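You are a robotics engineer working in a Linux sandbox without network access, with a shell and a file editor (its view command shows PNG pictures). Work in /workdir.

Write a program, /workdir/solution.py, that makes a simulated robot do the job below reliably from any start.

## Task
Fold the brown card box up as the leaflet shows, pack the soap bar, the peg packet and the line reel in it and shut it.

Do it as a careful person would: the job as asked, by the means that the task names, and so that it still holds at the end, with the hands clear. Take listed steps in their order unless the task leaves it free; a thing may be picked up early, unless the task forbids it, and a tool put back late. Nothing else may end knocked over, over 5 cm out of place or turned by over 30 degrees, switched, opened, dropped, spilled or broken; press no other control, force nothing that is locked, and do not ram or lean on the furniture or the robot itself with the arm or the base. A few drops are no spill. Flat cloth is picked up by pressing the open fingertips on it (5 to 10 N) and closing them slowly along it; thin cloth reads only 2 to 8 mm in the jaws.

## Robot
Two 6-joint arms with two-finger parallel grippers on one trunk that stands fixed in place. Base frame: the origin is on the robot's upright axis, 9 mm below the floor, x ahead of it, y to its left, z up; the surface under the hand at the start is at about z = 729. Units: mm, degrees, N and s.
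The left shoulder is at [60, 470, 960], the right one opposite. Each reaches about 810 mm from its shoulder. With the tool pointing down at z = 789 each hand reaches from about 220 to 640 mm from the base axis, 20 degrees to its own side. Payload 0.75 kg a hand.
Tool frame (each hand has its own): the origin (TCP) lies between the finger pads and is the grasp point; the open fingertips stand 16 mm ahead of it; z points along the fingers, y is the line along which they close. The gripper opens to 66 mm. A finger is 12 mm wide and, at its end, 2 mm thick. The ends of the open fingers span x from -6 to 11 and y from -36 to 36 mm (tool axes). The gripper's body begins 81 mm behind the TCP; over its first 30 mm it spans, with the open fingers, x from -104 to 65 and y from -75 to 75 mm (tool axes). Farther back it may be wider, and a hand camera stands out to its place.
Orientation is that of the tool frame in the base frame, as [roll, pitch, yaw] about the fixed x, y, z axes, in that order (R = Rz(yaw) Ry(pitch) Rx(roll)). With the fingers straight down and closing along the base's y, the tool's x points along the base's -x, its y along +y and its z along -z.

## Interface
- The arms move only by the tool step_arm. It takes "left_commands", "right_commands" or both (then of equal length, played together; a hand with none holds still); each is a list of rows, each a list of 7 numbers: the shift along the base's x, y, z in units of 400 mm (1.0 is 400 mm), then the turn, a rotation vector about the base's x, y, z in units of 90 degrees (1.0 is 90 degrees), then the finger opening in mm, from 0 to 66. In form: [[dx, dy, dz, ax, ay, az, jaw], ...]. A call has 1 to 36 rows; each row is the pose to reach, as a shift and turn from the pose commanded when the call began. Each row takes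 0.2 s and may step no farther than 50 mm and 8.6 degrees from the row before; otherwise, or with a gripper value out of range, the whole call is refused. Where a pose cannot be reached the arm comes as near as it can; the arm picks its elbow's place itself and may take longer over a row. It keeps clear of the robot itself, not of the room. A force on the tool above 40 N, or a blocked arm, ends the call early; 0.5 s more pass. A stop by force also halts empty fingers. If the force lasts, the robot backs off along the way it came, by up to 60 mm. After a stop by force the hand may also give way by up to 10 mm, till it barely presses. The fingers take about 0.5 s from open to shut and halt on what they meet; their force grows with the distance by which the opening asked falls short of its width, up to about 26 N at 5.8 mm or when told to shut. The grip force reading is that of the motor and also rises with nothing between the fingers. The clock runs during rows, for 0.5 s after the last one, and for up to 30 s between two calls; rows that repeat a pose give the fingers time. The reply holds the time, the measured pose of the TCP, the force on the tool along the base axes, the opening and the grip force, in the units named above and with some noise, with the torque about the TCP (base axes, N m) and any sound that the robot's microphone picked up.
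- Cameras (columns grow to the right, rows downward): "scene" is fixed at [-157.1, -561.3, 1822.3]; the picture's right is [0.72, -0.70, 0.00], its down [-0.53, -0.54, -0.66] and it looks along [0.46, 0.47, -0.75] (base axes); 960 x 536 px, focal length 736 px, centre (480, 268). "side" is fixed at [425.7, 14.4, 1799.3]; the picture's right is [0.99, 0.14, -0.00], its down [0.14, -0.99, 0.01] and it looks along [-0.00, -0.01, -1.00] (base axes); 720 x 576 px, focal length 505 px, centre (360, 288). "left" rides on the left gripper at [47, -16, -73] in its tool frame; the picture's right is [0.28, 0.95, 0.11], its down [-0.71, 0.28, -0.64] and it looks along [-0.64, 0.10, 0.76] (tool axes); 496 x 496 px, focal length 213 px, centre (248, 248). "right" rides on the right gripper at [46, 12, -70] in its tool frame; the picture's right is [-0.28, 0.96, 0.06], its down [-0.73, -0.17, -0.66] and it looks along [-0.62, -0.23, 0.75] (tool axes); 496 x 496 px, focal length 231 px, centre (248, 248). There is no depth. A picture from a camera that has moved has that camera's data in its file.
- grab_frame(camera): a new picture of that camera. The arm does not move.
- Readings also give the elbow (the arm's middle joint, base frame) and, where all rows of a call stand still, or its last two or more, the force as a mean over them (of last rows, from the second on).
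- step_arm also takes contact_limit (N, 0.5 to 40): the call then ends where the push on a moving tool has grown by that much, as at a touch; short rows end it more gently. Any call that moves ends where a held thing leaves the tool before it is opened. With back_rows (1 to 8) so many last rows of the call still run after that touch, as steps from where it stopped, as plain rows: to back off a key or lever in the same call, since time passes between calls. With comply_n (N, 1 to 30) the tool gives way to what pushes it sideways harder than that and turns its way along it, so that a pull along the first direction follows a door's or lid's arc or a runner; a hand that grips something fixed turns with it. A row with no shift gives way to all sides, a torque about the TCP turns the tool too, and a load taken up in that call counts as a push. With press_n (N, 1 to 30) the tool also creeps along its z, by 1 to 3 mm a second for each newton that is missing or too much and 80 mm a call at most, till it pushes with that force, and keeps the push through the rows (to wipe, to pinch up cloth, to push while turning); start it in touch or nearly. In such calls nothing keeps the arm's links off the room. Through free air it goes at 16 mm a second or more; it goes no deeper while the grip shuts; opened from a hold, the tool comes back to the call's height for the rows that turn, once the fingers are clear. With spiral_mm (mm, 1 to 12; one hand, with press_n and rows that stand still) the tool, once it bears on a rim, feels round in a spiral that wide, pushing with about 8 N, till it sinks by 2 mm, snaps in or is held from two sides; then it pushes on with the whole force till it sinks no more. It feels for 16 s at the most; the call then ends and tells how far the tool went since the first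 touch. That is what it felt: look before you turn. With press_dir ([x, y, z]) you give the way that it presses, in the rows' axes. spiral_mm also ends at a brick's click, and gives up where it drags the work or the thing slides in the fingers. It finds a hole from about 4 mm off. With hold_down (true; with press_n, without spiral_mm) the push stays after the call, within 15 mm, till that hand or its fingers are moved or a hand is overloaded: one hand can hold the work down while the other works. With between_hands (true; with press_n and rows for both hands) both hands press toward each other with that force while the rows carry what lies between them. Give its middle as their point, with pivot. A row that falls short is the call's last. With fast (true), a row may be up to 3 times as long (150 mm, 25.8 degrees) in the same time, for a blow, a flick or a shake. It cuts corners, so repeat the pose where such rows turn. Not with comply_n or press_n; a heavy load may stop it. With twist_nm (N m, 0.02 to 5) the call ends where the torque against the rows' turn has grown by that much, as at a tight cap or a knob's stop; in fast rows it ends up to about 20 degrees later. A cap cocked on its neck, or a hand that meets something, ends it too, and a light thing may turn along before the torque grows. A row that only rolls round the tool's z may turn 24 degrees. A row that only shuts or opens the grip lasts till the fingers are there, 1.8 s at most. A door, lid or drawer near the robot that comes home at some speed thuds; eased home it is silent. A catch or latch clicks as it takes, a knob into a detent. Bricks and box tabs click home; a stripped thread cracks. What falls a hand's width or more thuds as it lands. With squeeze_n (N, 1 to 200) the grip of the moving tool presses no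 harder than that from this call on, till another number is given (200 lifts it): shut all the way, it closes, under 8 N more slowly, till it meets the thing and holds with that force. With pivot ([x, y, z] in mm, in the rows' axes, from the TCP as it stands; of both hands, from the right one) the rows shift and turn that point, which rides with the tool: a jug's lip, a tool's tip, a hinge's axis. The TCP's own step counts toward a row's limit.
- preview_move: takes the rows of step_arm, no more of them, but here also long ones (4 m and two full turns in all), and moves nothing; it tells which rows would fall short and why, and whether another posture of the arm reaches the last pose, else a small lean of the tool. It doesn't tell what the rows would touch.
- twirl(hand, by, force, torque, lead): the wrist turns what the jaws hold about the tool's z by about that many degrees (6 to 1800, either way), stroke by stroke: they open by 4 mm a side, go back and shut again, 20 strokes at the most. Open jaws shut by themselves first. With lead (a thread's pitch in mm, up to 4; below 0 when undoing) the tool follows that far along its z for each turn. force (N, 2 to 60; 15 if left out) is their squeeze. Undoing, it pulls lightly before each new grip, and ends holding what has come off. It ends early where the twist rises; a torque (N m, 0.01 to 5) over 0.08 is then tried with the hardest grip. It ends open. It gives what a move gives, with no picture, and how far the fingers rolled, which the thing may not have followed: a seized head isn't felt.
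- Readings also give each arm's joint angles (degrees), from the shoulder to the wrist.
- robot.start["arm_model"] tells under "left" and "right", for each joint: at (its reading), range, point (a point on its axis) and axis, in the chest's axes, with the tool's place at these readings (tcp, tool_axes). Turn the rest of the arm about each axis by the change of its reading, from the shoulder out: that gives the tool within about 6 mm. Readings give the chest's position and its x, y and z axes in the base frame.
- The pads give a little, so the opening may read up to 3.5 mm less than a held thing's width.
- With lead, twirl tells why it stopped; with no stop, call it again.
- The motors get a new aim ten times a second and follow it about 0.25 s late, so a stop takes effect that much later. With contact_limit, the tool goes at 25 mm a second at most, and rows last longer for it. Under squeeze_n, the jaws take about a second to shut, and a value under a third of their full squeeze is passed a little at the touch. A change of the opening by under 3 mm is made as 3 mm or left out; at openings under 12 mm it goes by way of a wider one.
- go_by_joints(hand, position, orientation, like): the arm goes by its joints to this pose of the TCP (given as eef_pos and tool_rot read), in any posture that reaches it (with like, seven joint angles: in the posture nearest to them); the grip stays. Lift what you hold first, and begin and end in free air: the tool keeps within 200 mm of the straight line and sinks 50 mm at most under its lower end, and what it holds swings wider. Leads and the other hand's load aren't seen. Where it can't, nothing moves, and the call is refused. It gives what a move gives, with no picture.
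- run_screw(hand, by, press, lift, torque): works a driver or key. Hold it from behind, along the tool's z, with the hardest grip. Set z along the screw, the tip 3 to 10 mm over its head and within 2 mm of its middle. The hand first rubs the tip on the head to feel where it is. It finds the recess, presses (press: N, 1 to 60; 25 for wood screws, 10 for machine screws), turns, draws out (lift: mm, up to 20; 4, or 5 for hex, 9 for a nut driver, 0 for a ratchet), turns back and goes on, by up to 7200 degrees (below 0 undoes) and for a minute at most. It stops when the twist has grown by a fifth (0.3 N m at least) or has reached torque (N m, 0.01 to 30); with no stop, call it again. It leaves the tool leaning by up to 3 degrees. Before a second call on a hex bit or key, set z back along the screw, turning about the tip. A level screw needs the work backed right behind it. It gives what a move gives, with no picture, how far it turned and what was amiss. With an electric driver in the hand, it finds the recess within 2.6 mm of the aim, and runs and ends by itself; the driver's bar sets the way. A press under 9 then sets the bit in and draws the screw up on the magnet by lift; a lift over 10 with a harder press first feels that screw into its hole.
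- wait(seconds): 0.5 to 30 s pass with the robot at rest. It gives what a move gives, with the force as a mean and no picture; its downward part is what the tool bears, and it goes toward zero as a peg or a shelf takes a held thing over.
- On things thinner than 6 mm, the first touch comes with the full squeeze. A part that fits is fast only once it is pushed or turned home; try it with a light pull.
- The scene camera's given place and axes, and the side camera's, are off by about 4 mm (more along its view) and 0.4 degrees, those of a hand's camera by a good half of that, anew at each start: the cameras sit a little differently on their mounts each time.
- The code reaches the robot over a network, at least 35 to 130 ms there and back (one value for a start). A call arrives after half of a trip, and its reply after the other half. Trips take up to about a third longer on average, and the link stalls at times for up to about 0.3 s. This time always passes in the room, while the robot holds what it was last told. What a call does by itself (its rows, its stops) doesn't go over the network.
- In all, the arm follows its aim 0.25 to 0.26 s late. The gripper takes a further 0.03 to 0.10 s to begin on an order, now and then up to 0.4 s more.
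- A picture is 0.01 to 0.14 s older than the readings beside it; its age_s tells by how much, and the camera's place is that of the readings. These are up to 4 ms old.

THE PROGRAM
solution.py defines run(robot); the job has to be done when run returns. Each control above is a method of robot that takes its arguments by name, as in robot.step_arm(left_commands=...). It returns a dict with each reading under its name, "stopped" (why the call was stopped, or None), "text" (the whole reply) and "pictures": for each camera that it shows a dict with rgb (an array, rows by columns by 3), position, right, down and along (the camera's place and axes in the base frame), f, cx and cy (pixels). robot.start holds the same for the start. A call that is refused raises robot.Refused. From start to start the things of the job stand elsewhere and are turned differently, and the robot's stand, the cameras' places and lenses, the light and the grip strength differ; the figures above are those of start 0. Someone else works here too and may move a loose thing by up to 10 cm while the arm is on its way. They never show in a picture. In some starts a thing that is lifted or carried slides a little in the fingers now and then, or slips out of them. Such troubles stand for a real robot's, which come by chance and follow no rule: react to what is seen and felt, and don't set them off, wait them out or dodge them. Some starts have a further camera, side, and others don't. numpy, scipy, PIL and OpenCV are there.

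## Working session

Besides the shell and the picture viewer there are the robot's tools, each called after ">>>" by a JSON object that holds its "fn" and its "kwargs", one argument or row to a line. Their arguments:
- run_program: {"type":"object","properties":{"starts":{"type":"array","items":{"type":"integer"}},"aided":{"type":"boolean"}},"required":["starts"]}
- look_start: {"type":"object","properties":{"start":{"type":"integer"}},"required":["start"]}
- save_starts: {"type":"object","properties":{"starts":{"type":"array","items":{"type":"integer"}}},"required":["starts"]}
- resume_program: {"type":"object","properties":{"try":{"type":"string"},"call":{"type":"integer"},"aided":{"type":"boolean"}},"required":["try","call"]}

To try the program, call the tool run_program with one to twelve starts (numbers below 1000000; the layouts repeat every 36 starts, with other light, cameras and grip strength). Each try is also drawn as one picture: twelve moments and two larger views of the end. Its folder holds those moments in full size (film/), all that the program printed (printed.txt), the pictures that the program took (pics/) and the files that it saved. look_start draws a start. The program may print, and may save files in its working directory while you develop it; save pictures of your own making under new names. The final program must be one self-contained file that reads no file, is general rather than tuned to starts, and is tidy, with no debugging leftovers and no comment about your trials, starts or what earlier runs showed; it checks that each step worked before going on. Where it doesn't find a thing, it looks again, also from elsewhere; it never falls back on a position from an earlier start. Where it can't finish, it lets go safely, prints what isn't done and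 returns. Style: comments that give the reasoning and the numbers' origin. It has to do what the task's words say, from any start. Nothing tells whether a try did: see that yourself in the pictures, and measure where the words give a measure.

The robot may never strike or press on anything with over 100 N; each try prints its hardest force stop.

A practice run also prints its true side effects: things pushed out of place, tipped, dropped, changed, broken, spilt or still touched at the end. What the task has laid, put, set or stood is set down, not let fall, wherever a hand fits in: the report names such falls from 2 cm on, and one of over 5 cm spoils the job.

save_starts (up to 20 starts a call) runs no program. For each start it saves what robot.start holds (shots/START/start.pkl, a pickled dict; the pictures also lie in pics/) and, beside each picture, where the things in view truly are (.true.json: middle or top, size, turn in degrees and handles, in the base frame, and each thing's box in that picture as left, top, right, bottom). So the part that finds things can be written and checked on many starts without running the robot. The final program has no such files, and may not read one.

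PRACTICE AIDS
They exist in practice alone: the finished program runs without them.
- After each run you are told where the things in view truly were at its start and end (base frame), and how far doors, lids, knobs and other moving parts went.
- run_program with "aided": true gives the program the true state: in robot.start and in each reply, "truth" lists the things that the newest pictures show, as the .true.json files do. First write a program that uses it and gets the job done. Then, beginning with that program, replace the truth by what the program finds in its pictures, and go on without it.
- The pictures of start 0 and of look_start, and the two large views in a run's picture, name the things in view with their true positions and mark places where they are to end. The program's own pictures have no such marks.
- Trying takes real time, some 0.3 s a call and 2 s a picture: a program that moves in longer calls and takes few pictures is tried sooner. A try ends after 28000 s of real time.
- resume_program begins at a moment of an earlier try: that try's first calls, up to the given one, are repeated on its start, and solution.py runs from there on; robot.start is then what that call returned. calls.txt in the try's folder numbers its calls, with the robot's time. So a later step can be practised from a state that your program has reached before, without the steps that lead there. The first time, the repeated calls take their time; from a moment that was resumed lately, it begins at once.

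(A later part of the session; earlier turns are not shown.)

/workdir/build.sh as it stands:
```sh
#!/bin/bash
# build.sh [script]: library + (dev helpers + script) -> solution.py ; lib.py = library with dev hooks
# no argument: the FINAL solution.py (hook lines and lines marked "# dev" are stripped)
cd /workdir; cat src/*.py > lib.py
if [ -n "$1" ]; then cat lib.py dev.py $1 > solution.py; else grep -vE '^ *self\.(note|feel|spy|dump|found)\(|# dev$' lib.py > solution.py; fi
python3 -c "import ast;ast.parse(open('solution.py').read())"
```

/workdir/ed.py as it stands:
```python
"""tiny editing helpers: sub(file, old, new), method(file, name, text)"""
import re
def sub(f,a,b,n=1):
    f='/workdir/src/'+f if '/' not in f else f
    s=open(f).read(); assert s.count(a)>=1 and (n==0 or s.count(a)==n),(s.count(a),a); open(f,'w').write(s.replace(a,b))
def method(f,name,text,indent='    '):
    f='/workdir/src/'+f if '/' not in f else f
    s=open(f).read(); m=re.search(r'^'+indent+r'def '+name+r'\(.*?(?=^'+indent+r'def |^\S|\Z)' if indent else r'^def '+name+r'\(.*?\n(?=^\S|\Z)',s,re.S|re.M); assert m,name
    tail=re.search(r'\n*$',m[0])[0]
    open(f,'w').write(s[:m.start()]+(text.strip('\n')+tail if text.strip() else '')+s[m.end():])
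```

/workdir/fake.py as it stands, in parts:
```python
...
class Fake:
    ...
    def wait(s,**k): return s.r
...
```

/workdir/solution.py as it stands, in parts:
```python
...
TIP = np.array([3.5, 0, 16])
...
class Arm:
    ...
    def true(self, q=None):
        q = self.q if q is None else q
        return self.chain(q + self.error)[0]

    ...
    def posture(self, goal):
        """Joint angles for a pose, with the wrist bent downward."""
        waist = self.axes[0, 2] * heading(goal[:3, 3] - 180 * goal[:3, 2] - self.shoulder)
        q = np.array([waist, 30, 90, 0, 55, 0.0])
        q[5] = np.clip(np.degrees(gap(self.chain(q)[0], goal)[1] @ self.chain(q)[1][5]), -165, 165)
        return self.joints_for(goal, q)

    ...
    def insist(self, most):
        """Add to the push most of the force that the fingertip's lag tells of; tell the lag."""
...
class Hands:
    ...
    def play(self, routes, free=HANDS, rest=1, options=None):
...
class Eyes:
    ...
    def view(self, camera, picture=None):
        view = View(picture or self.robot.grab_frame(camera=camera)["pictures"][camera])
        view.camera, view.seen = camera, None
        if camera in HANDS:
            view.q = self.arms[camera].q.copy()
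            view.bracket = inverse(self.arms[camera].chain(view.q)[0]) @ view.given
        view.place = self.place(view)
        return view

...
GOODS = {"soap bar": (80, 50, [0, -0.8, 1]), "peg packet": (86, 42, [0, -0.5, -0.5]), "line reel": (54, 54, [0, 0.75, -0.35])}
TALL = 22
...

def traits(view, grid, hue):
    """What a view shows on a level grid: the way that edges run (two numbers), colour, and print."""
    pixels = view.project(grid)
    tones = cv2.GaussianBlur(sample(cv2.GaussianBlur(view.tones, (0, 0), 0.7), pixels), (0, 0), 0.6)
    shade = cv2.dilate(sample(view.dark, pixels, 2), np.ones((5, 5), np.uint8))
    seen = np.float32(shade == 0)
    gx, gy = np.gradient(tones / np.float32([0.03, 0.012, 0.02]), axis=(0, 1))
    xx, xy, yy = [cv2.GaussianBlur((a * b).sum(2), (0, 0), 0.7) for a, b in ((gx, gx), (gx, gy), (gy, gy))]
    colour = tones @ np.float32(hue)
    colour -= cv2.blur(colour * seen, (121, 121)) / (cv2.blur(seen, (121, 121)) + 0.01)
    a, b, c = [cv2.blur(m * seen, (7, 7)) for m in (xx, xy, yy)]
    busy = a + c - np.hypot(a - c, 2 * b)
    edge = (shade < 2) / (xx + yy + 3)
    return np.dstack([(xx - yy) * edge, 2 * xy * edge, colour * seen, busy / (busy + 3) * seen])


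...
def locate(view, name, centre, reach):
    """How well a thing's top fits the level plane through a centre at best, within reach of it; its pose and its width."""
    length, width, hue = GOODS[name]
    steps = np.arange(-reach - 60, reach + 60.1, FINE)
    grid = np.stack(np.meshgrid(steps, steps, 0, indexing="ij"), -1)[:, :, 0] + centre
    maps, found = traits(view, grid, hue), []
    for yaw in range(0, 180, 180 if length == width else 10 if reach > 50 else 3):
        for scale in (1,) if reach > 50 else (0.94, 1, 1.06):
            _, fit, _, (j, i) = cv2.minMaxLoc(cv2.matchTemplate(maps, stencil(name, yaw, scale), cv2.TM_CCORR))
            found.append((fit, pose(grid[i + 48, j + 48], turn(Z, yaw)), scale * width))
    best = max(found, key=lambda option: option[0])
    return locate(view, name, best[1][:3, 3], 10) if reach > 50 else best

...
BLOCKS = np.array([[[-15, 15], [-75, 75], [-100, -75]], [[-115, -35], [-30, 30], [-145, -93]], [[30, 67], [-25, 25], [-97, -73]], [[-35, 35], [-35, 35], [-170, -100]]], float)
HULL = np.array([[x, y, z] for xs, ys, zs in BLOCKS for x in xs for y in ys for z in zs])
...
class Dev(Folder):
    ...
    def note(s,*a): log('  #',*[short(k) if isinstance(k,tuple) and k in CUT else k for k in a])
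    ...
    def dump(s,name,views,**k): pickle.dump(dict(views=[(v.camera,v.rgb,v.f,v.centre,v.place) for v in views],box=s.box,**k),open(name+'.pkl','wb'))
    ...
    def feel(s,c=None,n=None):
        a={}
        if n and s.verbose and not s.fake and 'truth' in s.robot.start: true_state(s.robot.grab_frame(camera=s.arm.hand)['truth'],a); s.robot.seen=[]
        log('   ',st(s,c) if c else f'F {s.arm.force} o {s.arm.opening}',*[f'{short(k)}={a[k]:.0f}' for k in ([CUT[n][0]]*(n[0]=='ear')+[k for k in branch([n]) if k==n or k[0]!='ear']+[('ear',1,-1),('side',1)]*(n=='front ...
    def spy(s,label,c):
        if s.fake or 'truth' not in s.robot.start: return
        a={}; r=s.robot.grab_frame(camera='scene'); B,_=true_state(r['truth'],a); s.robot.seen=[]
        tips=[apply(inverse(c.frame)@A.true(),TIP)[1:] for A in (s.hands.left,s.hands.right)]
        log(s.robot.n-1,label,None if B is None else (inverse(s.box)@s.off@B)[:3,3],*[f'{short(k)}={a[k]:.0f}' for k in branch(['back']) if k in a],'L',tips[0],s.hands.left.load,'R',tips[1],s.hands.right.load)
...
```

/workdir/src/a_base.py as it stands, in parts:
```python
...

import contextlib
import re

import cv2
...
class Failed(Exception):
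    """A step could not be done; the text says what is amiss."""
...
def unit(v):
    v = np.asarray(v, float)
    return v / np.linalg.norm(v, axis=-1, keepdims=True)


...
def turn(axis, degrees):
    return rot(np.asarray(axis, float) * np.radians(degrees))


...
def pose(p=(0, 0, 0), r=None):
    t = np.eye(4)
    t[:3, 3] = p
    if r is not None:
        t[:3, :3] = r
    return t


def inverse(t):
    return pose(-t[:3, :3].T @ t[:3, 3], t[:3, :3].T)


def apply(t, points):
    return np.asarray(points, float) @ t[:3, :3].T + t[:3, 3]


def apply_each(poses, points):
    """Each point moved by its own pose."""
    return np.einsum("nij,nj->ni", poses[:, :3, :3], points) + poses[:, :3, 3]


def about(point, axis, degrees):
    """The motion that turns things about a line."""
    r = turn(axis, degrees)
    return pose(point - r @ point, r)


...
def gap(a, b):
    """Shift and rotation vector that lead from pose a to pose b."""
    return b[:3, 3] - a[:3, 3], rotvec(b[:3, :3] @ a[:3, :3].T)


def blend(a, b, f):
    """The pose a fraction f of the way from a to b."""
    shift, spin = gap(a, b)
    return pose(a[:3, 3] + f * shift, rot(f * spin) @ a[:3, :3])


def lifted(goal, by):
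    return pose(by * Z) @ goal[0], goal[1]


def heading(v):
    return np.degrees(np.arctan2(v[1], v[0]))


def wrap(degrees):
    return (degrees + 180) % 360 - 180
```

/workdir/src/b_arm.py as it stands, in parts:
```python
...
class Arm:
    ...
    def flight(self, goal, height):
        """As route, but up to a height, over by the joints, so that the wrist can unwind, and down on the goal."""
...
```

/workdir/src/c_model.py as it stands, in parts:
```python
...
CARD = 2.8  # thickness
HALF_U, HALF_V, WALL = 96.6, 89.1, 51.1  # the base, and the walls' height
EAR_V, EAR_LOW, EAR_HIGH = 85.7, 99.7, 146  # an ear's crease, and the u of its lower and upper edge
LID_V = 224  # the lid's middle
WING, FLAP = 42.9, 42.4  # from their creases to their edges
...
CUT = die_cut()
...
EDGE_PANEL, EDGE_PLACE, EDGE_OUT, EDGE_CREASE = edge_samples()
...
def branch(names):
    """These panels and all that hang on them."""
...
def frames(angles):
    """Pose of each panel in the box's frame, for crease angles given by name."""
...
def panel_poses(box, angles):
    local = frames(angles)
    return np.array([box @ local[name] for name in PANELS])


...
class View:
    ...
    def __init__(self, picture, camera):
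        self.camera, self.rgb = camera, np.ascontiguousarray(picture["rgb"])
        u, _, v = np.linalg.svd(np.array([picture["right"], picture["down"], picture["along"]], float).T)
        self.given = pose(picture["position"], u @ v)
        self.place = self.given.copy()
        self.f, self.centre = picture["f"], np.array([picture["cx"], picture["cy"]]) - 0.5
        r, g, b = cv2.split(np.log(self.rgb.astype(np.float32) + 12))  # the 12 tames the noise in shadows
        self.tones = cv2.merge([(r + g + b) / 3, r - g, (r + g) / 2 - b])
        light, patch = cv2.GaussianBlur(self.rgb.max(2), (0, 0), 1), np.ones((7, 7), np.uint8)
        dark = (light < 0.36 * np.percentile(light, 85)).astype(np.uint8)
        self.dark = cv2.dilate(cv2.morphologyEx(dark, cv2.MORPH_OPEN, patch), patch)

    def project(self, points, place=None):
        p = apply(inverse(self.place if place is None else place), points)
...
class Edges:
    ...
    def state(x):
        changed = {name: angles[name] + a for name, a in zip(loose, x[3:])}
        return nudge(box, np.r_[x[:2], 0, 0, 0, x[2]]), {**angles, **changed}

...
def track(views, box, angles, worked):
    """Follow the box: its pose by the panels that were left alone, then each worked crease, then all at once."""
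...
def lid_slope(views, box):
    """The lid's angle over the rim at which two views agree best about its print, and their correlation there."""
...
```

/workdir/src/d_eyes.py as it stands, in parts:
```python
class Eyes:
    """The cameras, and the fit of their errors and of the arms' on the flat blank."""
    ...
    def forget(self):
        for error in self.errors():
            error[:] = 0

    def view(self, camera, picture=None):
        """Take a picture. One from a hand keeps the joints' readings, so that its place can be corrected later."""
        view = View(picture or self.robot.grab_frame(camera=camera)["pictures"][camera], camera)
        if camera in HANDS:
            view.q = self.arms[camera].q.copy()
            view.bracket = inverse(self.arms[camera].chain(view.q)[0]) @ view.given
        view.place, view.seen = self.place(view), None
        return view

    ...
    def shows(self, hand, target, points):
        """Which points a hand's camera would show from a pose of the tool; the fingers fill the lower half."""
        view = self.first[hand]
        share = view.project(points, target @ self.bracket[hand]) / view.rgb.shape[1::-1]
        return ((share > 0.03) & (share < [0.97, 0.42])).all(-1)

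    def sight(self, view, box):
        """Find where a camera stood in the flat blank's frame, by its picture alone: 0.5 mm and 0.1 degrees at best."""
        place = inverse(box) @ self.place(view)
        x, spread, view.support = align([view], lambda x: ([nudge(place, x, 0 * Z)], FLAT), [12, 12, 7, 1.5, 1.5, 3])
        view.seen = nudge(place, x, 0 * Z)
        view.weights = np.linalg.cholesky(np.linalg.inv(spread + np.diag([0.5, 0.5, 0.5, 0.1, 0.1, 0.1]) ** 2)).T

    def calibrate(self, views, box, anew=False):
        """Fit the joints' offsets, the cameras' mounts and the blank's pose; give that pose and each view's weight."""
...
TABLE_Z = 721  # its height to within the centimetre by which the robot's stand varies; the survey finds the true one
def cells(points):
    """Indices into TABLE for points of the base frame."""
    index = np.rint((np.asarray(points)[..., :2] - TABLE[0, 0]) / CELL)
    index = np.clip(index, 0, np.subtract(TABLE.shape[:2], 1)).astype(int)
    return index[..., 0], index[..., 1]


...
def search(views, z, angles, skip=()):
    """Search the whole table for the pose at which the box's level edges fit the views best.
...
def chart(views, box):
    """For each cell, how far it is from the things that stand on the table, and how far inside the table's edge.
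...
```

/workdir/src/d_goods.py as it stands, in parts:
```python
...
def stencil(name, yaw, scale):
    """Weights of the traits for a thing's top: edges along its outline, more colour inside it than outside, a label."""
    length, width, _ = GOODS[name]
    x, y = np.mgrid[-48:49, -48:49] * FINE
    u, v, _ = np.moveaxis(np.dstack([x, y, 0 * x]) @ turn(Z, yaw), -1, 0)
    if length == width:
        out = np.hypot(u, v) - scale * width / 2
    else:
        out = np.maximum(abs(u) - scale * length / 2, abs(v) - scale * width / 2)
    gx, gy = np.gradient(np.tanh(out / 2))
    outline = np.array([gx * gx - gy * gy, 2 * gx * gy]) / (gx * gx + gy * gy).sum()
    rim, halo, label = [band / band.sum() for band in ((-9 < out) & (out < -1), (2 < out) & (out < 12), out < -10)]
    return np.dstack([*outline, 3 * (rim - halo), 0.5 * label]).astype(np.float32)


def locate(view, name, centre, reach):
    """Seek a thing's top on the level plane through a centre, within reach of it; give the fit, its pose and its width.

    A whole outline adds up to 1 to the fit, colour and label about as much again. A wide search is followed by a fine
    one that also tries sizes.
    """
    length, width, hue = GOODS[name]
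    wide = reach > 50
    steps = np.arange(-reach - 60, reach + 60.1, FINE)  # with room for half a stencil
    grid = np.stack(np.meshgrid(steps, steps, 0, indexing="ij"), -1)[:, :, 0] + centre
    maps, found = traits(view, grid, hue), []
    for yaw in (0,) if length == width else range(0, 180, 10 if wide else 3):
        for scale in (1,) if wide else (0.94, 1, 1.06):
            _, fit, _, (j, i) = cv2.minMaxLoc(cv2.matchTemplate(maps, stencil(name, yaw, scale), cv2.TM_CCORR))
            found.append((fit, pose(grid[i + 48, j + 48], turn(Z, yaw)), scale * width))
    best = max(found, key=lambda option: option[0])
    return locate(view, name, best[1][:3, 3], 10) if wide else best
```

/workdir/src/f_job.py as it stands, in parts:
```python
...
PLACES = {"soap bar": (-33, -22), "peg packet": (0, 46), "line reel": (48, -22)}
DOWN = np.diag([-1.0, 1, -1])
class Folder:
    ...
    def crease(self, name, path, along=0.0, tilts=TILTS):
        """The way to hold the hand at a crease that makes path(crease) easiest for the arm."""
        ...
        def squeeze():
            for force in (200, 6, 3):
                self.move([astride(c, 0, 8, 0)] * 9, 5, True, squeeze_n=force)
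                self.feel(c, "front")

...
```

```bash
cd /workdir && python3 - <<'EOF'
from ed import sub
sub('src/c_model.py','''        self.dark = cv2.dilate(cv2.morphologyEx(dark, cv2.MORPH_OPEN, patch), patch)
''','''        self.dark = cv2.dilate(cv2.morphologyEx(dark, cv2.MORPH_OPEN, patch), patch)
        self.q = self.bracket = self.seen = self.weights = self.support = None  # Eyes fills these in
''')
sub('src/d_eyes.py',"        view.place, view.seen = self.place(view), None\n","        view.place = self.place(view)\n")
EOF
cat > src/e_fold.py <<'EOF'
# ---------------------------------------------------------------------------------------------------- goals at a crease

def polar(r, degrees, off=0.0):
    """The point r along a flap that stands at this angle, and off to its outer side: (outward, up) from its crease."""
    a = np.radians(degrees)
    return np.array([r * np.cos(a) + off * np.sin(a), r * np.sin(a) - off * np.cos(a)])


class Section:
    """The plane across a crease, in which the jaws open and lean; it is called c everywhere.

    It cuts the crease along mm from its middle. Two things are free for the arm's sake: the hand can tilt out of the
    plane, about the jaws' line, and it can be flipped (-1) by a half turn.
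    """

    def __init__(self, box, angles, name, along=0.0, tilt=0.0, flip=1):
        parent, point, axis, _ = CUT[name]
        t = box @ frames(angles)[parent]
        out, up = t[:3, :3] @ np.cross(Z, axis), t[:3, 2]
        self.frame = pose(apply(t, np.array([*point, 0]) + along * abs(axis)), np.array([np.cross(out, up), out, up]).T)
        self.rest = turn(Y, tilt) @ np.diag([-flip, flip, -1.0])
        self.flip, self.cost = flip, None
        # A fingertip spans x from -1 to 8.4; a tilted one touches with its lower corner.
        self.corner = 3.7 - 4.7 * np.clip(self.rest[2, 0] * 20, -1, 1)

    def hand(self, point, lean, opening, tip=0, jaw=None):
        """The goal that puts the outer (1) or inner (-1) fingertip, or their middle, at a point (outward, up).

        The hand leans inward by lean. The tips are opening apart, though a smaller jaw may be asked, to squeeze.
        """
        r = turn(X, lean) @ self.rest
        t = self.frame @ pose([0, *point] - r @ [self.corner, tip * self.flip * opening / 2, TIP[2]], r)
        return t, float(np.clip(opening if jaw is None else jaw, 0, OPEN))

    def pinned(self, inset, lean, opening, jaw=None, up=0):
        """The inner fingertip on the card, inset behind the crease; as the hand leans, the tip rolls onto its back."""
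        return self.hand([-inset, 1 + up + 2.5 * np.sin(np.radians(max(0, lean)))], lean, opening, -1, jaw)

    def tips(self, arm):
        """Where an arm's inner and outer fingertip now are: (outward, up)."""
        ends = [[self.corner, s * self.flip * arm.opening / 2, TIP[2]] for s in (-1, 1)]
        return apply(inverse(self.frame) @ arm.true(), ends)[:, 1:]


# The right hand at the front wall. Its top is folded over already, so that the inner wall points at the ears.

def erecting(c, wall, away=0):
    """The outer fingertip against the front wall, high enough for the inner wall's edge to pass between the jaws."""
    return c.hand(polar(np.interp(wall, [72, 88], [47, 39]), wall, CARD / 2) + [away, 0], -40, OPEN, 1)


def rolling(c):
    """The outer fingertip keeps the front wall upright while the inner one turns the inner wall down over the ears."""
    goals = []
    for slope, r, lean in ((160, 32, -34), (175, 32, -26), (188, 34, -19), (200, 37, -13),
                           (212, 41, -8), (224, 44, -4), (236, 46, -1), (246, 48, 1)):
        inner = polar(r, slope, CARD / 2) + [-6, 50.5]  # from the inner wall's crease
        goals.append(c.hand(inner, lean, (1.5 - inner[0]) / np.cos(np.radians(lean)), -1))
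    return goals


def astride(c, jaw, up=3, lean=2):
    """The jaws round the double wall, which is 12 mm thick; half open, they leave room for the inner wall's foot."""
    return c.hand([-6 - (jaw < 40) * jaw / 5, up], lean, 0, 0, jaw)


# The left hand at the back wall, closing the lid. It leans back by 45 degrees to stay behind the card.

def pushing(c, back, lid=0, along=150, away=0):
    """The shut fingers behind the lid: their backs under its far end while it is low, then their tips on its face."""
    if back + lid < 68:
        return c.hand(polar(220, back, CARD / 2) - polar(18, 68, -2) + [away, 0], -45, 0)
    return c.hand(polar(WALL, back) + polar(along, back + lid, CARD / 2 + 2) + [away, 0], -45 + lid / 4, 0)


def lowering(c, lid):
    """The tips on the lid near its hinge, which leaves the front to the other hand."""
    return pushing(c, 90, lid, 60)


def clasping(c, lid, away=0):
    """The open jaws round the lid's hinge: the inner tip on the lid, the outer one behind the upright back wall."""
    inner = polar(WALL, 90) + polar(58, 90 + lid, CARD / 2 + 1)
    return c.hand(inner + [away, 0], -np.degrees(np.arccos((1 - inner[0]) / OPEN)), OPEN, -1)


LIMP = 25  # a lid's crease that rests at more than this has been bent before


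def swinging(c, back, lid):
    """The goals that bring the lid from rest to 62 degrees, where its flap is just above the front wall.

    The wings only pass the back ears if the back wall is upright. A fresh crease at the lid is stiff enough to raise
    the wall before it yields itself; with a limp one, the second finger has to do that.
    """
    if lid > LIMP:
        return [clasping(c, 47, away) for away in (100, 50, 25, 12, 0, 0)] + [clasping(c, 62)]
    raising = [pushing(c, back - 10, away=40)] + [pushing(c, a) for a in np.linspace(back - 8, 80, 8)]
    bending = ((90, 5, 130), (92, 20, 100), (92, 38, 80), (91, 54, 66), (90, 62, 60))
    return raising + [pushing(c, *step) for step in bending]


# The right hand meanwhile.

def guarding(c, away=0):
    """The shut fingers before the front wall, so that the box cannot slide away."""
    return c.hand([4 + away, 30 + away], -45, 0)


def horn(c, out, up, lean):
    """The shut fingers as a shoehorn that leads the flap in behind the front wall."""
    return c.hand([out, up], lean, 0)


# The lid's angle and the horn that goes with it: in over the wall's top, which is 52.5 high and 10 thick, and back.
HORN = [(62, 10, 62, -25), (64, -2, 62, -25), (66, -10, 61, -25), (66, -16, 60, -25),
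        (72, -17, 58, -32), (78, -15, 57, -40), (83, -9, 57, -45)]


EOF
cat > src/f_bench.py <<'EOF'
# --------------------------------------------------------------------------------------------- seeing and moving the box

TILTS = (0, -10, 10, -18, 18, -25, 25)
TIGHT = 12  # a strain from which on a smaller move is preferred
SIDES = (("side", -1), ("side", 1))


class Bench:
    """What is known of the table and the box, and the means to look at the box and to slide it about.

    arm           the arm at work; the left one, on whose side the box lies, unless said otherwise
    box, angles   the box's pose and its creases' angles as last seen
    room, inland  the maps from chart
    """

    def __init__(self, robot):
        self.robot = robot
        self.hands = Hands(robot)
        self.eyes = Eyes(robot, self.hands.arms)
        self.arm = self.hands.left
        self.box, self.angles = None, {}
        self.room = self.inland = None
        self.rng = np.random.default_rng(0)

    def angle(self, name):
        return self.angles.get(name, 0)

    def rim(self):
        """Points on all the box's edges."""
        return apply_each(panel_poses(self.box, self.angles)[EDGE_PANEL], EDGE_PLACE)

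    # Moving a hand

    def move(self, goals, pace=10, squeeze=FULL):
        """A move that ends in free air."""
        return self.hands.move(pace, squeeze=squeeze, **{self.arm.hand: goals})

    def touch(self, goals, pace=20, rest=0, squeeze=FULL):
        """A move that ends in contact."""
        self.hands.move(pace, touching=True, rest=rest, squeeze=squeeze, **{self.arm.hand: goals})

    def settle(self, goal, within=0.8):
        """Repeat a move until little of the joints' sticking is left."""
        for _ in range(3):
            if np.linalg.norm(apply(self.arm.true(), TIP) - apply(goal[0], TIP)) < within:
                break
            self.move(goal)

    def fly(self, goal, height=0):
        self.hands.play({self.arm.hand: self.arm.flight(goal, height)})

    def travel(self, goal):
        """Go to a goal; unless it is close by, with the fingertips 30 mm over the box's highest edge."""
        shift, spin = gap(self.arm.true(), goal[0])
        near = np.linalg.norm(shift[:2]) < 25 and np.linalg.norm(spin) < 0.6
        self.fly(goal, 0 if near else self.rim()[:, 2].max() + 45)

    def upright(self, point, roll=0):
        """The hand pointing down at a point, rolled from the arm's own heading."""
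        return pose(point, turn(Z, heading(point - self.arm.shoulder) + roll) @ DOWN)

    def park(self, arm):
        """Put a hand before its shoulder, out of the other's way and of the cameras' sight."""
        self.arm = arm
        self.fly((self.upright(arm.shoulder + [270, 0, 0]), OPEN), 940)
        self.arm = self.hands.left

    def use(self, arm):
        """Work with this arm from now on."""
        if arm is not self.arm:
            self.park(self.arm)
            self.arm = arm

    def strain(self, goals):
        """The arm's strain for a run of goals, and more where the hand's bulk nears the box or a standing thing."""
        rim = self.rim()
        p = np.concatenate([apply(inverse(t), rim) for t, _ in goals])[:, None]
        room = np.maximum(BLOCKS[..., 0] - p, p - BLOCKS[..., 1]).max(2).min()
        if self.arm.hand == "left":
            # On its side of the table stands the leaflet, which leans back by 0.3 of its height.
            hull = np.concatenate([apply(t, HULL) for t, _ in goals])
            foot = hull - (hull[:, 2:] - self.box[2, 3]) * 0.3 * X
            room = min(room, self.room[cells(foot[foot[:, 1] > 150])].min(initial=50) / 3)
        return self.arm.strain(goals, self.box[2, 3]) + 3 * max(0, 5 - room)

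    def section(self, name, path, along=0.0, tilts=TILTS):
        """Of the ways to hold the hand at a crease, the one for which the goals path(c) cost the arm least."""
        def rated(tilt, flip):
            c = Section(self.box, self.angles, name, along, tilt, flip)
            goals = path(c)
            swing = abs(self.arm.posture(goals[0][0])[0] - self.arm.q).max()
            c.cost = self.strain(goals) + abs(tilt) / 5 + swing / 200
            return c

        return min((rated(tilt, flip) for tilt in tilts for flip in (1, -1)), key=lambda c: c.cost)

    # Looking

    def vantage(self, roll):
        """A random leaning goal with about this roll from which the hand's camera sees much of the blank, or None."""
        rim, rng = self.rim(), self.rng
        for _ in range(600):
            at = apply(self.box, rng.uniform([-200, -330, 60], [150, 200, 150]))
            lean = turn(Y, rng.uniform(-40, 35)) @ turn(X, rng.uniform(-35, 35))
            t = pose(at, turn(Z, heading(at - self.arm.shoulder)) @ lean @ turn(Z, roll) @ DOWN)
            ahead = apply(t, HULL)[:, 0]  # nothing is charted yet, so the hand keeps to the table's front
            if self.eyes.shows(self.arm.hand, t, rim).sum() > 140 and 210 < ahead.min() and ahead.max() < 545:
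                if self.arm.strain([(t, OPEN)], self.box[2, 3] + 40) < 3:
                    return t, OPEN
        return None

    def survey(self):
        """Find the blank, learn the errors of the arms and cameras from pictures of it, and chart the table."""
        eyes, left, right = self.eyes, self.hands.left, self.hands.right
        eyes.forget()
        if self.box is not None:  # a survey has failed, so this one begins elsewhere
            self.fly((self.upright(self.rng.uniform([300, 150, 960], [420, 400, 1000])), OPEN), 940)
        views = [eyes.view(camera) for camera in eyes.first]
        self.box = search(views, TABLE_Z, {})
        # Only pictures at very different rolls and leans tell the joints' errors apart.
        for arm, other, rolls in ((right, left, np.linspace(-130, 130, 8)), (left, right, np.linspace(130, -130, 10))):
            self.park(other)
            self.arm = arm
            views += [eyes.view(camera) for camera in eyes.fixed]
            for roll in rolls:
                self.box, _ = eyes.calibrate(views, self.box)
                if goal := self.vantage(roll):
                    self.fly(goal, self.box[2, 3] + 140)
                    views.append(eyes.view(arm.hand))
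        self.box, trust = eyes.calibrate(views, self.box, anew=True)
        self.note(len(views), np.sort(trust)[:4], np.sort([v.support for v in views])[:3], left.error, right.error)
        agreed = [view.camera for view, weight in zip(views, trust) if weight > 0.3 and view.support > 0.42]
        if agreed.count("left") < 7 or agreed.count("right") < 6:
            raise Failed("the pictures of the blank do not agree")
        for view in views:
            view.place = eyes.place(view)
        self.room, self.inland = chart(views, self.box)
        self.dump("survey", views)

    def overlook(self, name, aside):
        """A picture from over a crease, aside mm outward of it, so that the flap's edge moves sideways as it rises."""
        parent, point, axis, _ = CUT[name]
        x, y, _ = apply(self.box @ frames(self.angles)[parent], [*point, 0] + aside * np.cross(Z, axis))
        at = np.array([np.clip(x, 250, 520), y, max(self.box[2, 3] + 150, self.rim()[:, 2].max() + 45)])
        out = (at - self.arm.shoulder) * [1, 1, 0]
        beyond = max(0, np.linalg.norm(out) - 530)  # an upright hand reaches no farther at this height
        roll = 0 if beyond > 20 else wrap(heading(self.arm.true()[:3, 1]) - 90 - heading(out))
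        self.fly((self.upright(at - beyond * unit(out), np.clip(roll, -160, 160)), OPEN))
        return self.eyes.view(self.arm.hand)

    def see(self, views, worked):
        """Bring the box's pose and angles up to date, with a wide search if it is not where it was; give the support."""
        found = [track(views, self.box, self.angles, worked)]
        if found[0][2] < 0.58:
            box = search(views, self.box[2, 3], self.angles, branch(worked))
            found.append(track(views, box, self.angles, worked))
        self.box, self.angles, support = max(found, key=lambda state: state[2])
        return support

    def look(self, *worked):
        """See where the box is and how the creases just worked stand, from two hand poses and the fixed cameras."""
        for _ in range(3):
            before = self.box
            views = [self.overlook(worked[0] if worked else "base", aside) for aside in (-60, 60)]
            views += [self.eyes.view(camera) for camera in self.eyes.fixed]
            if self.see(views, worked) > 0.5 and self.amiss(before) < 60:  # else the hand looked from the wrong place
                return
        raise Failed("the box is not to be seen")

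    # Sliding the box to where a hand can work on it

    def amiss(self, target, box=None):
        """How far the box's ends lie from where a pose would put them."""
        ends = [[0, -150, 0], [0, 250, 0]]
        return np.linalg.norm(apply(target, ends) - apply(self.box if box is None else box, ends), axis=1).max()

    def lack(self, box, rim, keep, foot):
        """By how much, at a pose, the rim misses keeping clear of things and the point foot misses firm table."""
        return (max(0, keep - self.room[cells(apply(box, rim))].min())
                + max(0, 15 - self.inland[cells(apply(box, [*foot, 0]))]))

    def spot(self, x, y, yaw=0, keep=30, foot=(0, 0), v=0):
        """The clear pose nearest to the one that puts the point v of the box's middle line at (x, y).

        foot is where a finger will work. It is kept 285 mm from the shoulder, since closer in the arm is too stiff to
        set a force by its give.
        """
        rim = apply(inverse(self.box), self.rim()[::3])

        def placed(change):
            return pose([x + change[0], y + change[1], self.box[2, 3]], turn(Z, yaw + change[2])) @ pose(-v * Y)

        def cost(change):
            box = placed(change)
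            lever = np.linalg.norm((apply(box, [*foot, 0]) - self.hands.left.shoulder)[:2])
            return abs(change) @ [1 / 5, 1 / 12, 1 / 2] + self.lack(box, rim, keep, foot) + max(0, 285 - lever) / 2

        return placed(min(np.mgrid[0:61:10, -40:161:10, -9:16:3].reshape(3, -1).T, key=cost))

    def beside_tray(self, strain):
        """The pose, as far to the right as the tray allows, at which strain(box) rates the two arms' work easiest."""
        rim = apply(inverse(self.box), self.rim())
        rim = rim[rim[:, 2] < 16]  # higher edges pass over the tray

        def lack(box):
            return self.lack(box, rim, 11, (-45, 90))

        def rightmost(x, yaw):
            poses = [pose([x, y, self.box[2, 3]], turn(Z, yaw)) for y in range(90, 260, 4)]
            return min(poses, key=lambda box: lack(box) + box[1, 3] / 20)

        def cost(box):
            return strain(box) + lack(box) + abs(heading(box[:3, 0]) - 5) / 10 + abs(box[0, 3] - 345) / 20

        return min((rightmost(x, yaw) for x in range(315, 376, 15) for yaw in range(-5, 36, 5)), key=cost)

    def press_on(self, down, force):
        """Set the shut fingers on the card; the moves that follow press with this force."""
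        self.travel(lifted(down, 8))
        self.touch(down, 4, rest=1)
        self.arm.push = -force * Z

    def drag(self, target):
        """Slide the flat blank to a pose under a fingertip; it trails like a sledge, so the finger's place steers it."""
        def outcome(point):
            # The blank's friction acts about its middle at v = 55, with a mean lever of 150 mm.
            step, yaw = (apply(target, point) - apply(self.box, point)) / 10, heading(self.box[:3, 0])
            for _ in range(10):
                lever = turn(Z, yaw) @ (point - [0, 55, 0])
                yaw += np.degrees(np.cross(lever, step)[2] / (lever @ lever + 150 ** 2))
            return pose(apply(target, point), turn(Z, yaw)) @ pose(-point)

        def stroke(point):
            down = self.upright(apply(self.box, point))
            return [(down, 0), (outcome(point) @ inverse(self.box) @ down, 0)]

        def cost(point):
            return self.amiss(target, outcome(point)) + 5 * self.arm.strain(stroke(point), self.box[2, 3])

        points = [np.array([u, v, TIP[2] + 1]) for u in (-60, 0, 60) for v in (-60, 0, 55, 115, 190, 270)]
        for _ in range(6):
            if self.amiss(target) < 14:
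                return
            down, there = stroke(min(points, key=cost))
            self.press_on(down, 6)
            self.touch([down, there], 15, rest=1)
            self.arm.push = 0 * Z
            self.move(lifted(there, 30), 15)
            self.box = there[0] @ inverse(down[0]) @ self.box
            self.look()

    def shift(self, target, walls=SIDES, inward=0):
        """Take the box by a side and slide it to a pose; the side is left upright, or bent inward by some degrees."""
        def held(c, angle, f=0, jaw=0, up=29):
            t, jaw = c.hand(polar(up, angle), angle - 90, 0, 0, jaw)
            return blend(self.box, target, f) @ inverse(self.box) @ t, jaw

        def cost(way):
            c, (_, along, tilt, _) = Section(self.box, self.angles, *way), way
            path = [held(c, 90, f) for f in (0, 0.5, 1)] + [held(c, 90, 1, up=70)]
            return max(self.strain(path[:1]), self.arm.strain(path, self.box[2, 3])) + abs(along) / 20 + abs(tilt) / 10

        for _ in range(3):
            way = min(itertools.product(walls, (0, -45, 45), (0, -20, 20), (1, -1)), key=cost)
            self.note(way, cost(way))
            c, stands = Section(self.box, self.angles, *way), self.angle(way[0])
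            self.travel(held(c, stands, jaw=40, up=60))
            slide = [held(c, stands, jaw=40)] + [held(c, stands, f) for f in (0, 0, 0, 0.25, 0.5, 0.75, 1)]
            leave = [held(c, 90 + inward, 1)] * 3 + [held(c, 90, 1, jaw=30)] * 2 + [held(c, 90, 1, jaw=30, up=70)]
            self.move(slide + leave, 12)
            self.box = target
            self.look()
            if self.amiss(target) < 25:
                return
            walls = [wall for wall in walls if wall != way[0]] or walls
        raise Failed("the box does not slide to its place")


EOF
cat > src/g_folder.py <<'EOF'
# -------------------------------------------------------------------------------------------------------------- folding

# A fingertip pressed on the card with PIN newtons holds 0.6 of that sideways, and the jaws' squeeze on a flap's edge
# has to stay under it. So light a squeeze cannot buckle the card either.
PIN, NIP = 17, 8
SET = 8  # seconds in which a bent crease takes its set


class Folder(Bench):
    """The moves that bend creases, and the leaflet's steps made of them.

    Each step first slides the box to where the left hand can lean both ways over the crease: a strip of the table
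    between the deck and about 450 mm from the shoulder.
    """

    def raised(self, name):
        """The angle at which a flap's edge stands; the wall's top carries the inner wall, 0.88 of their joint width."""
        return self.angle(name) + (0.88 * self.angle("inner") if name == "top" else 0)

    def check(self, name, least):
        if self.raised(name) < least:
            panel = name if isinstance(name, str) else name[0]
            raise Failed(f"a crease ({panel}) stays at {self.raised(name):.0f} degrees")

    def pin(self, down, aside=0 * Z):
        """Press the inner fingertip on the card. It comes straight down, since a tip that drags bends the wrist."""
        self.travel((pose(aside + 5 * Z) @ down[0], down[1]))
        self.settle(lifted(down, 4))
        self.touch(down, 4)
        self.arm.push = -PIN * Z
        self.touch([down, down], 4)

    def bite(self, c, inset, width, jaw):
        """With the card pinned, take the cut edge of a flat flap.

        The edge is only 2.8 mm high, so the outer tip has to be right on the table, yet not press on it. The hand rocks
        onto that tip to feel the table's level, shuts half a degree above it, and sinks until the jaws close further,
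        which shows that the tip has got under the edge.
        """
        card, span = c.tips(self.arm)[0, 1], inset + width - 1.5
        self.touch([c.pinned(inset, -1.5, span)] * 2 + [c.pinned(inset, -5, span, up=2)])
        level = np.degrees((c.tips(self.arm)[1, 1] - card) / span)
        lean = level + 0.5
        self.touch([c.pinned(inset, lean, span)] * 2)
        self.touch([c.pinned(inset, lean, span, jaw)] * 2, squeeze=NIP)
        held = self.arm.opening
        for _ in range(8):
            if self.arm.opening < max(held - 1.5, jaw + 0.4):
                break
            inner, outer = c.tips(self.arm)
            lean -= np.clip(heading(outer - inner) - level, 0.25, 0.6)
            self.touch(c.pinned(inset, lean, span, jaw), squeeze=NIP)
        self.note("bite", *np.round([level, lean, held, self.arm.opening], 1))

    def peel(self, name, width, along=0.0, hold=5):
        """Raise a low flap: nip it between its edge and the pin, and roll the hand inward about the pin."""
        begin = max(0, self.raised(name))
        flat = begin < 5
        edge = polar(width, begin, CARD / 2)
        inset = min(11 if flat else 15, OPEN - 2.5 - edge[0])
        span = inset + edge[0] - 1.5  # the pads give that much
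        for top in (48, 42, 36, 28, 20):  # beyond a lean of 48 degrees the hand's bulk would meet the table
            c = self.section(name, lambda c: [c.pinned(inset, lean, span - 6.5) for lean in np.linspace(0, top, 7)],
                             along, (0,) if flat else TILTS)  # a tilted tip's corner would not hold a flat edge
            if c.cost < TIGHT:
                break
        overhung = name == "front"  # by its folded top, which the inner finger has to get round
        self.pin(c.pinned(inset, -1.5, min(OPEN, span + 6.5 + begin / 4)), 9 * overhung * c.frame[:3, 1])
        if flat:
            self.bite(c, inset, edge[0], edge[0] + (2.5 if name == "top" else 0.5))  # the pin must not cross the crease
        else:
            self.touch(c.pinned(inset, -2, span + 1))
            self.touch([c.pinned(inset, -2, span, span - 10)] * 3, squeeze=NIP)
        self.feel(c)

        # The opening tells how far behind the crease the pin truly is. From that follow the leans and openings that keep
        # the outer finger on the edge's arc, in small steps until a fresh crease has yielded.
        behind, high = self.arm.opening + 1 - edge[0], 0 if flat else edge[1] + 1
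        course = []
        for rise in np.r_[np.arange(1.5, 24, 1.5), np.arange(24, 90, 4)] if flat else np.arange(3, 90, 4):
            line = polar(width, rise if flat else begin + rise, CARD / 2) + [behind, -CARD / 2]
            span = np.sqrt(line @ line - high ** 2)
            lean = heading(line) - heading([span, high])
            if lean < top and (behind > 0.5 and begin + rise < 86 or not course):
                course.append((lean, span - 1))
        self.touch([c.pinned(inset, lean, span, min(width - 1.5, span - 5)) for lean, span in course], squeeze=NIP + 1)
        self.robot.wait(seconds=hold)
        self.feel(c, name)

        # A flap that snaps back loses some of its set, and jaws that open on the card drag it: ease back, lift, open.
        back = course[:-8:-1] if self.arm.grip > 2 else course[-1:]
        self.touch([c.pinned(inset, *step) for step in back], squeeze=NIP + 1)
        self.arm.push = 0 * Z
        lean, span = back[-1]
        release = [c.pinned(inset, lean, span, up=6)] * 3 + [c.pinned(inset, lean, OPEN, up=6)] * 2
        upright = [c.pinned(4, lean, OPEN, up=5), c.pinned(4, 0, OPEN, up=5)]
        self.move(release + upright + [c.pinned(-6 if overhung else 4, 0, OPEN, up=25)], 15, squeeze=NIP + 1)
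        self.look(name)

    def lay(self, name, width, most, along=0.0, hold=SET):
        """Bend a half raised flap to most degrees: pin far behind it, then shut and roll the jaws over it."""
        begin = self.raised(name)
        inset = min(OPEN - 6 - max(polar(width, begin, CARD / 2)[0], 2), 52)

        def course(top):
            """Angle, lean and opening. The finger's face pushes the edge; past the lean top, its tip pushes the face."""
            steep = min(most, 90 + top)
            for angle in np.linspace(begin, most, 16):
                if angle <= steep:
                    lean = top * np.clip((angle - 65) / (steep - 70), 0, 1)
                    yield angle, lean, (polar(width, angle, CARD / 2) + [inset, -CARD / 2]) @ polar(1, lean)
                else:
                    r = polar(inset, top)[1] * (1.03 - (angle - steep) / 250)  # shrinking, or it would shove the blank
                    line = polar(r, angle, CARD / 2) + [inset, -CARD / 2]
                    yield angle, heading(line), np.linalg.norm(line)

        def goals(c, steps):
            return [c.pinned(inset, lean, opening) for _, lean, opening in steps]

        for top in np.arange(min(45, width + 45 - inset), 13.99, -6):
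            steps = list(course(top))
            c = self.section(name, lambda c: goals(c, steps[::2]), along)
            if c.cost < TIGHT:
                break
        self.note(np.round([inset, top, *steps[-1]]))
        self.pin(c.pinned(inset, 0, min(OPEN, steps[0][2] + 10)))
        self.touch(goals(c, steps), rest=1, squeeze=22)
        self.robot.wait(seconds=hold)
        self.feel(c, name)
        back = [step for step in steps[::-2] if step[0] > 0.5 * most]  # to below where the flap will rest
        lean = back[-1][1]
        self.arm.push = -12 * Z
        self.touch(goals(c, back) + [c.pinned(inset, lean, OPEN)])
        self.arm.push = 0 * Z
        self.move([c.hand([-inset, 8], lean, OPEN, -1), c.hand([-min(inset, 28), 25], 0, OPEN, -1)], 15)
        self.look(*[n for n in branch([name]) if n == name or n[0] == "ear"])

    def lift(self, name, width, along=0.0):
        """Peel a flap until it rests steeply enough to slide up a closing finger: over the friction angle of 31."""
        for _ in range(7):
            if self.raised(name) < 38:
                self.peel(name, width, along)
        self.check(name, 33)

    def fold(self, name, width, most, enough, along=0.0):
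        """Bend a flap to most degrees until it rests at enough."""
        self.lift(name, width, along)
        for _ in range(4):
            if self.raised(name) < enough:
                self.lay(name, width, most, along)
        self.check(name, enough - 4)

    def sides(self):
        """Fold both sides up, each time a little farther, until they stand upright by themselves."""
        for name in SIDES:
            place = self.spot(390 - 8 * name[1], 230, 12, foot=(-152, 0))
            if self.angle(SIDES[0]) < 60:
                self.drag(place)
            elif self.amiss(place) > 20:
                self.shift(place, SIDES[:1])
            self.lift(name, WALL)
            for most, hold in ((135, 3), (154, SET), (158, SET), (162, SET)):
                if self.angle(name) < 86.5:
                    self.lay(name, WALL, most, hold=hold)
            self.check(name, 82)

    def ear(self, name):
        """Grip an ear from above and turn it in.

        The whole blank would spin along about an upright crease. So the side is held 8 degrees outward and the blank is
        tipped by 5 about the ear's corner, which lets the table take the twist.
        """
        _, s, e = name
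        begin, top, side, stands = self.angle(name), 146, 82, self.angle(("side", s))
        corner = apply(self.box, [s * HALF_U, e * EAR_V, 0])

        def held(way, side, angle, jaw=0, depth=22, twist=0):
            flip, tilt = way
            r = turn(Z, s * e * tilt) @ np.array([np.cross(flip * Z, -s * X), flip * Z, -s * X]).T
            tipped = about(corner, self.box[:3, 0], e * np.interp(twist, [0, 12, 130], [0, 3, 5]))
            at = [s * (EAR_HIGH - depth), e * (EAR_V + 30 - tilt / 6), 0]
            return tipped @ self.box @ frames({("side", s): side, name: angle})[name] @ pose(at - r @ TIP, r), jaw

        def above(way, angle, jaw, up=16):
            place, axes = held(way, stands, angle, depth=0)[0][:3, 3], held(way, 86, angle)[0][:3, :3]
            return pose(place + up * Z, axes), jaw

        def cost(way):
            path = [above(way, begin, 40)] + [held(way, side, a) for a in np.linspace(begin, top, 8)]
            return self.strain(path) + way[1] / 10

        way = min(itertools.product((1, -1), (0, 15, 30)), key=cost)
        self.note(name, way, cost(way))
        self.travel(above(way, begin, 40))
        self.move(held(way, stands, begin, 40))
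        turning = [held(way, side, a, twist=a - begin) for a in np.linspace(begin, top, 22)]
        self.touch([held(way, stands, begin)] * 3 + turning, rest=1)
        self.robot.wait(seconds=6)
        self.feel(None, name)
        rest = 0.6 * top + 2
        back = [held(way, side, a, twist=4 * (a - rest - 8)) for a in np.linspace(top, rest, 10)]
        leave = [held(way, 97, rest, jaw) for jaw in (0, 0, 20, 20)]  # from 97 the side springs back to upright
        self.move(back + leave + [above(way, rest, 20, up=28)], 20)
        self.look(name)

    def ears(self):
        place = self.spot(400, 320, keep=45)
        for name in [("ear", s, e) for e in (1, -1) for s in (1, -1)]:
            for _ in range(3):
                if self.angle(name) < 76:
                    if self.amiss(place) > 30:
                        self.shift(place)
                    self.ear(name)
            self.check(name, 70)

    def seat(self, arm, c, lean, force, meanwhile=None):
        """Press on the front wall's top with shut fingers, which drives the tabs down; upright, they lie across it."""
        def at(up, out=0):
            t = c.hand([out - 7, up], lean, 0)[0]
            return t if lean else t @ about(TIP, Z, roll), 0

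        roll = min((90, -90), key=lambda a: abs(arm.posture(c.hand([0, 55], 0, 0)[0] @ about(TIP, Z, a))[0][5]))
        working, self.arm = self.arm, arm
        self.travel(at(90, -2 * lean))
        self.settle(at(64))
        self.touch(at(54), 3)
        arm.push = -force * Z
        self.touch([at(WALL + CARD / 2)] * 8, 3, rest=1)
        self.feel(c, "front")
        self.arm = working
        if meanwhile:
            meanwhile()
        arm.push = 0 * Z
        self.hands.move(15, **{arm.hand: [at(66), at(90, -2 * lean)]})

    def roll_over(self):
        """Push the front wall upright and turn its inner half down over the ears; give the section worked in."""
        begin = min(55, self.angle("front"))

        def path(c):
            return [erecting(c, begin), erecting(c, 88)] + rolling(c)[1::2] + [astride(c, 32)]

        c = min((self.section("front", path, along) for along in (0, -20, -40)), key=lambda c: max(c.cost, 5))
        self.travel(lifted(erecting(c, begin, away=30), 35))
        self.settle(erecting(c, begin, away=6), 1.5)
        for wall in [*np.linspace(begin + 8, 88, 4), 88, 88, 88]:
            self.touch(erecting(c, wall), 6)
            if self.arm.insist(7) < 1.5 and wall == 88:
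                break
        self.feel(c, "front")
        for goal in rolling(c):
            self.touch(goal, 4)
            self.arm.insist(12)
        self.feel(c, "front")
        self.arm.load = 0 * Z
        return c

    def tuck(self):
        """While the left hand holds the blank down, the right one rolls the front wall over and locks its tabs."""
        hands = self.hands
        down = self.upright(apply(self.box, [20, 105, TIP[2] + 1])), 0  # on the back wall, far from the right hand
        self.press_on(down, 12)
        self.touch([down, down], 4, rest=1)
        self.arm = hands.right
        self.look("front")
        hands.clicks = 0
        c = self.roll_over()

        def straddle(up):
            goal = astride(c, np.clip(self.arm.opening + 6, 18, 32), up)
            self.move([goal, goal], 5)
            self.settle(goal, 1.5)

        def ease():
            """A hard squeeze holds the tabs up by friction; they drop into their slots as it eases."""
            for force in (FULL, 6, 3):
                self.touch([astride(c, 0, 8, 0)] * 9, 5, rest=1, squeeze=force)
                self.feel(c, "front")

        # The tabs scrape over the base to their slots. That takes the full squeeze, at the wall's foot, and some rocking.
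        for _ in range(6):
            if not 12 < self.arm.opening < 36:
                break
            straddle(3)
            self.touch([astride(c, 0, lean=lean) for lean in [2] * 6 + [0, -2, -4, -6] + [-8] * 8], 5, rest=1)
            self.feel(c, "front")
        hands.left.push = 0 * Z
        hands.move(30, left=[lifted(down, 30), (pose([0, 150, 150]) @ down[0], 0)])
        for attempt in range(5 if self.arm.opening < 20 else 0):
            if hands.clicks >= 2:
                break
            straddle(7)
            if attempt and not hands.clicks:  # the creases' own spring is too weak, so the left hand helps
                self.seat(hands.left, Section(self.box, {}, "front", 82, -22, -1), 48, 28, ease)
            else:
                ease()
        self.move([(self.arm.true(), OPEN)] * 3 + [astride(c, OPEN, 75, 0)])
        if not hands.clicks:
            self.park(self.arm)
            self.angles["front"] = 52  # about where it springs back to
            self.look("inner")
            raise Failed("the front wall's tabs do not click home")
        square = ["front", *SIDES, ("ear", -1, -1), ("ear", 1, -1)]
        self.angles.update(dict.fromkeys(square, 90), top=86, inner=93)
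        self.seat(self.arm, c, 0, 9)
        self.park(self.arm)

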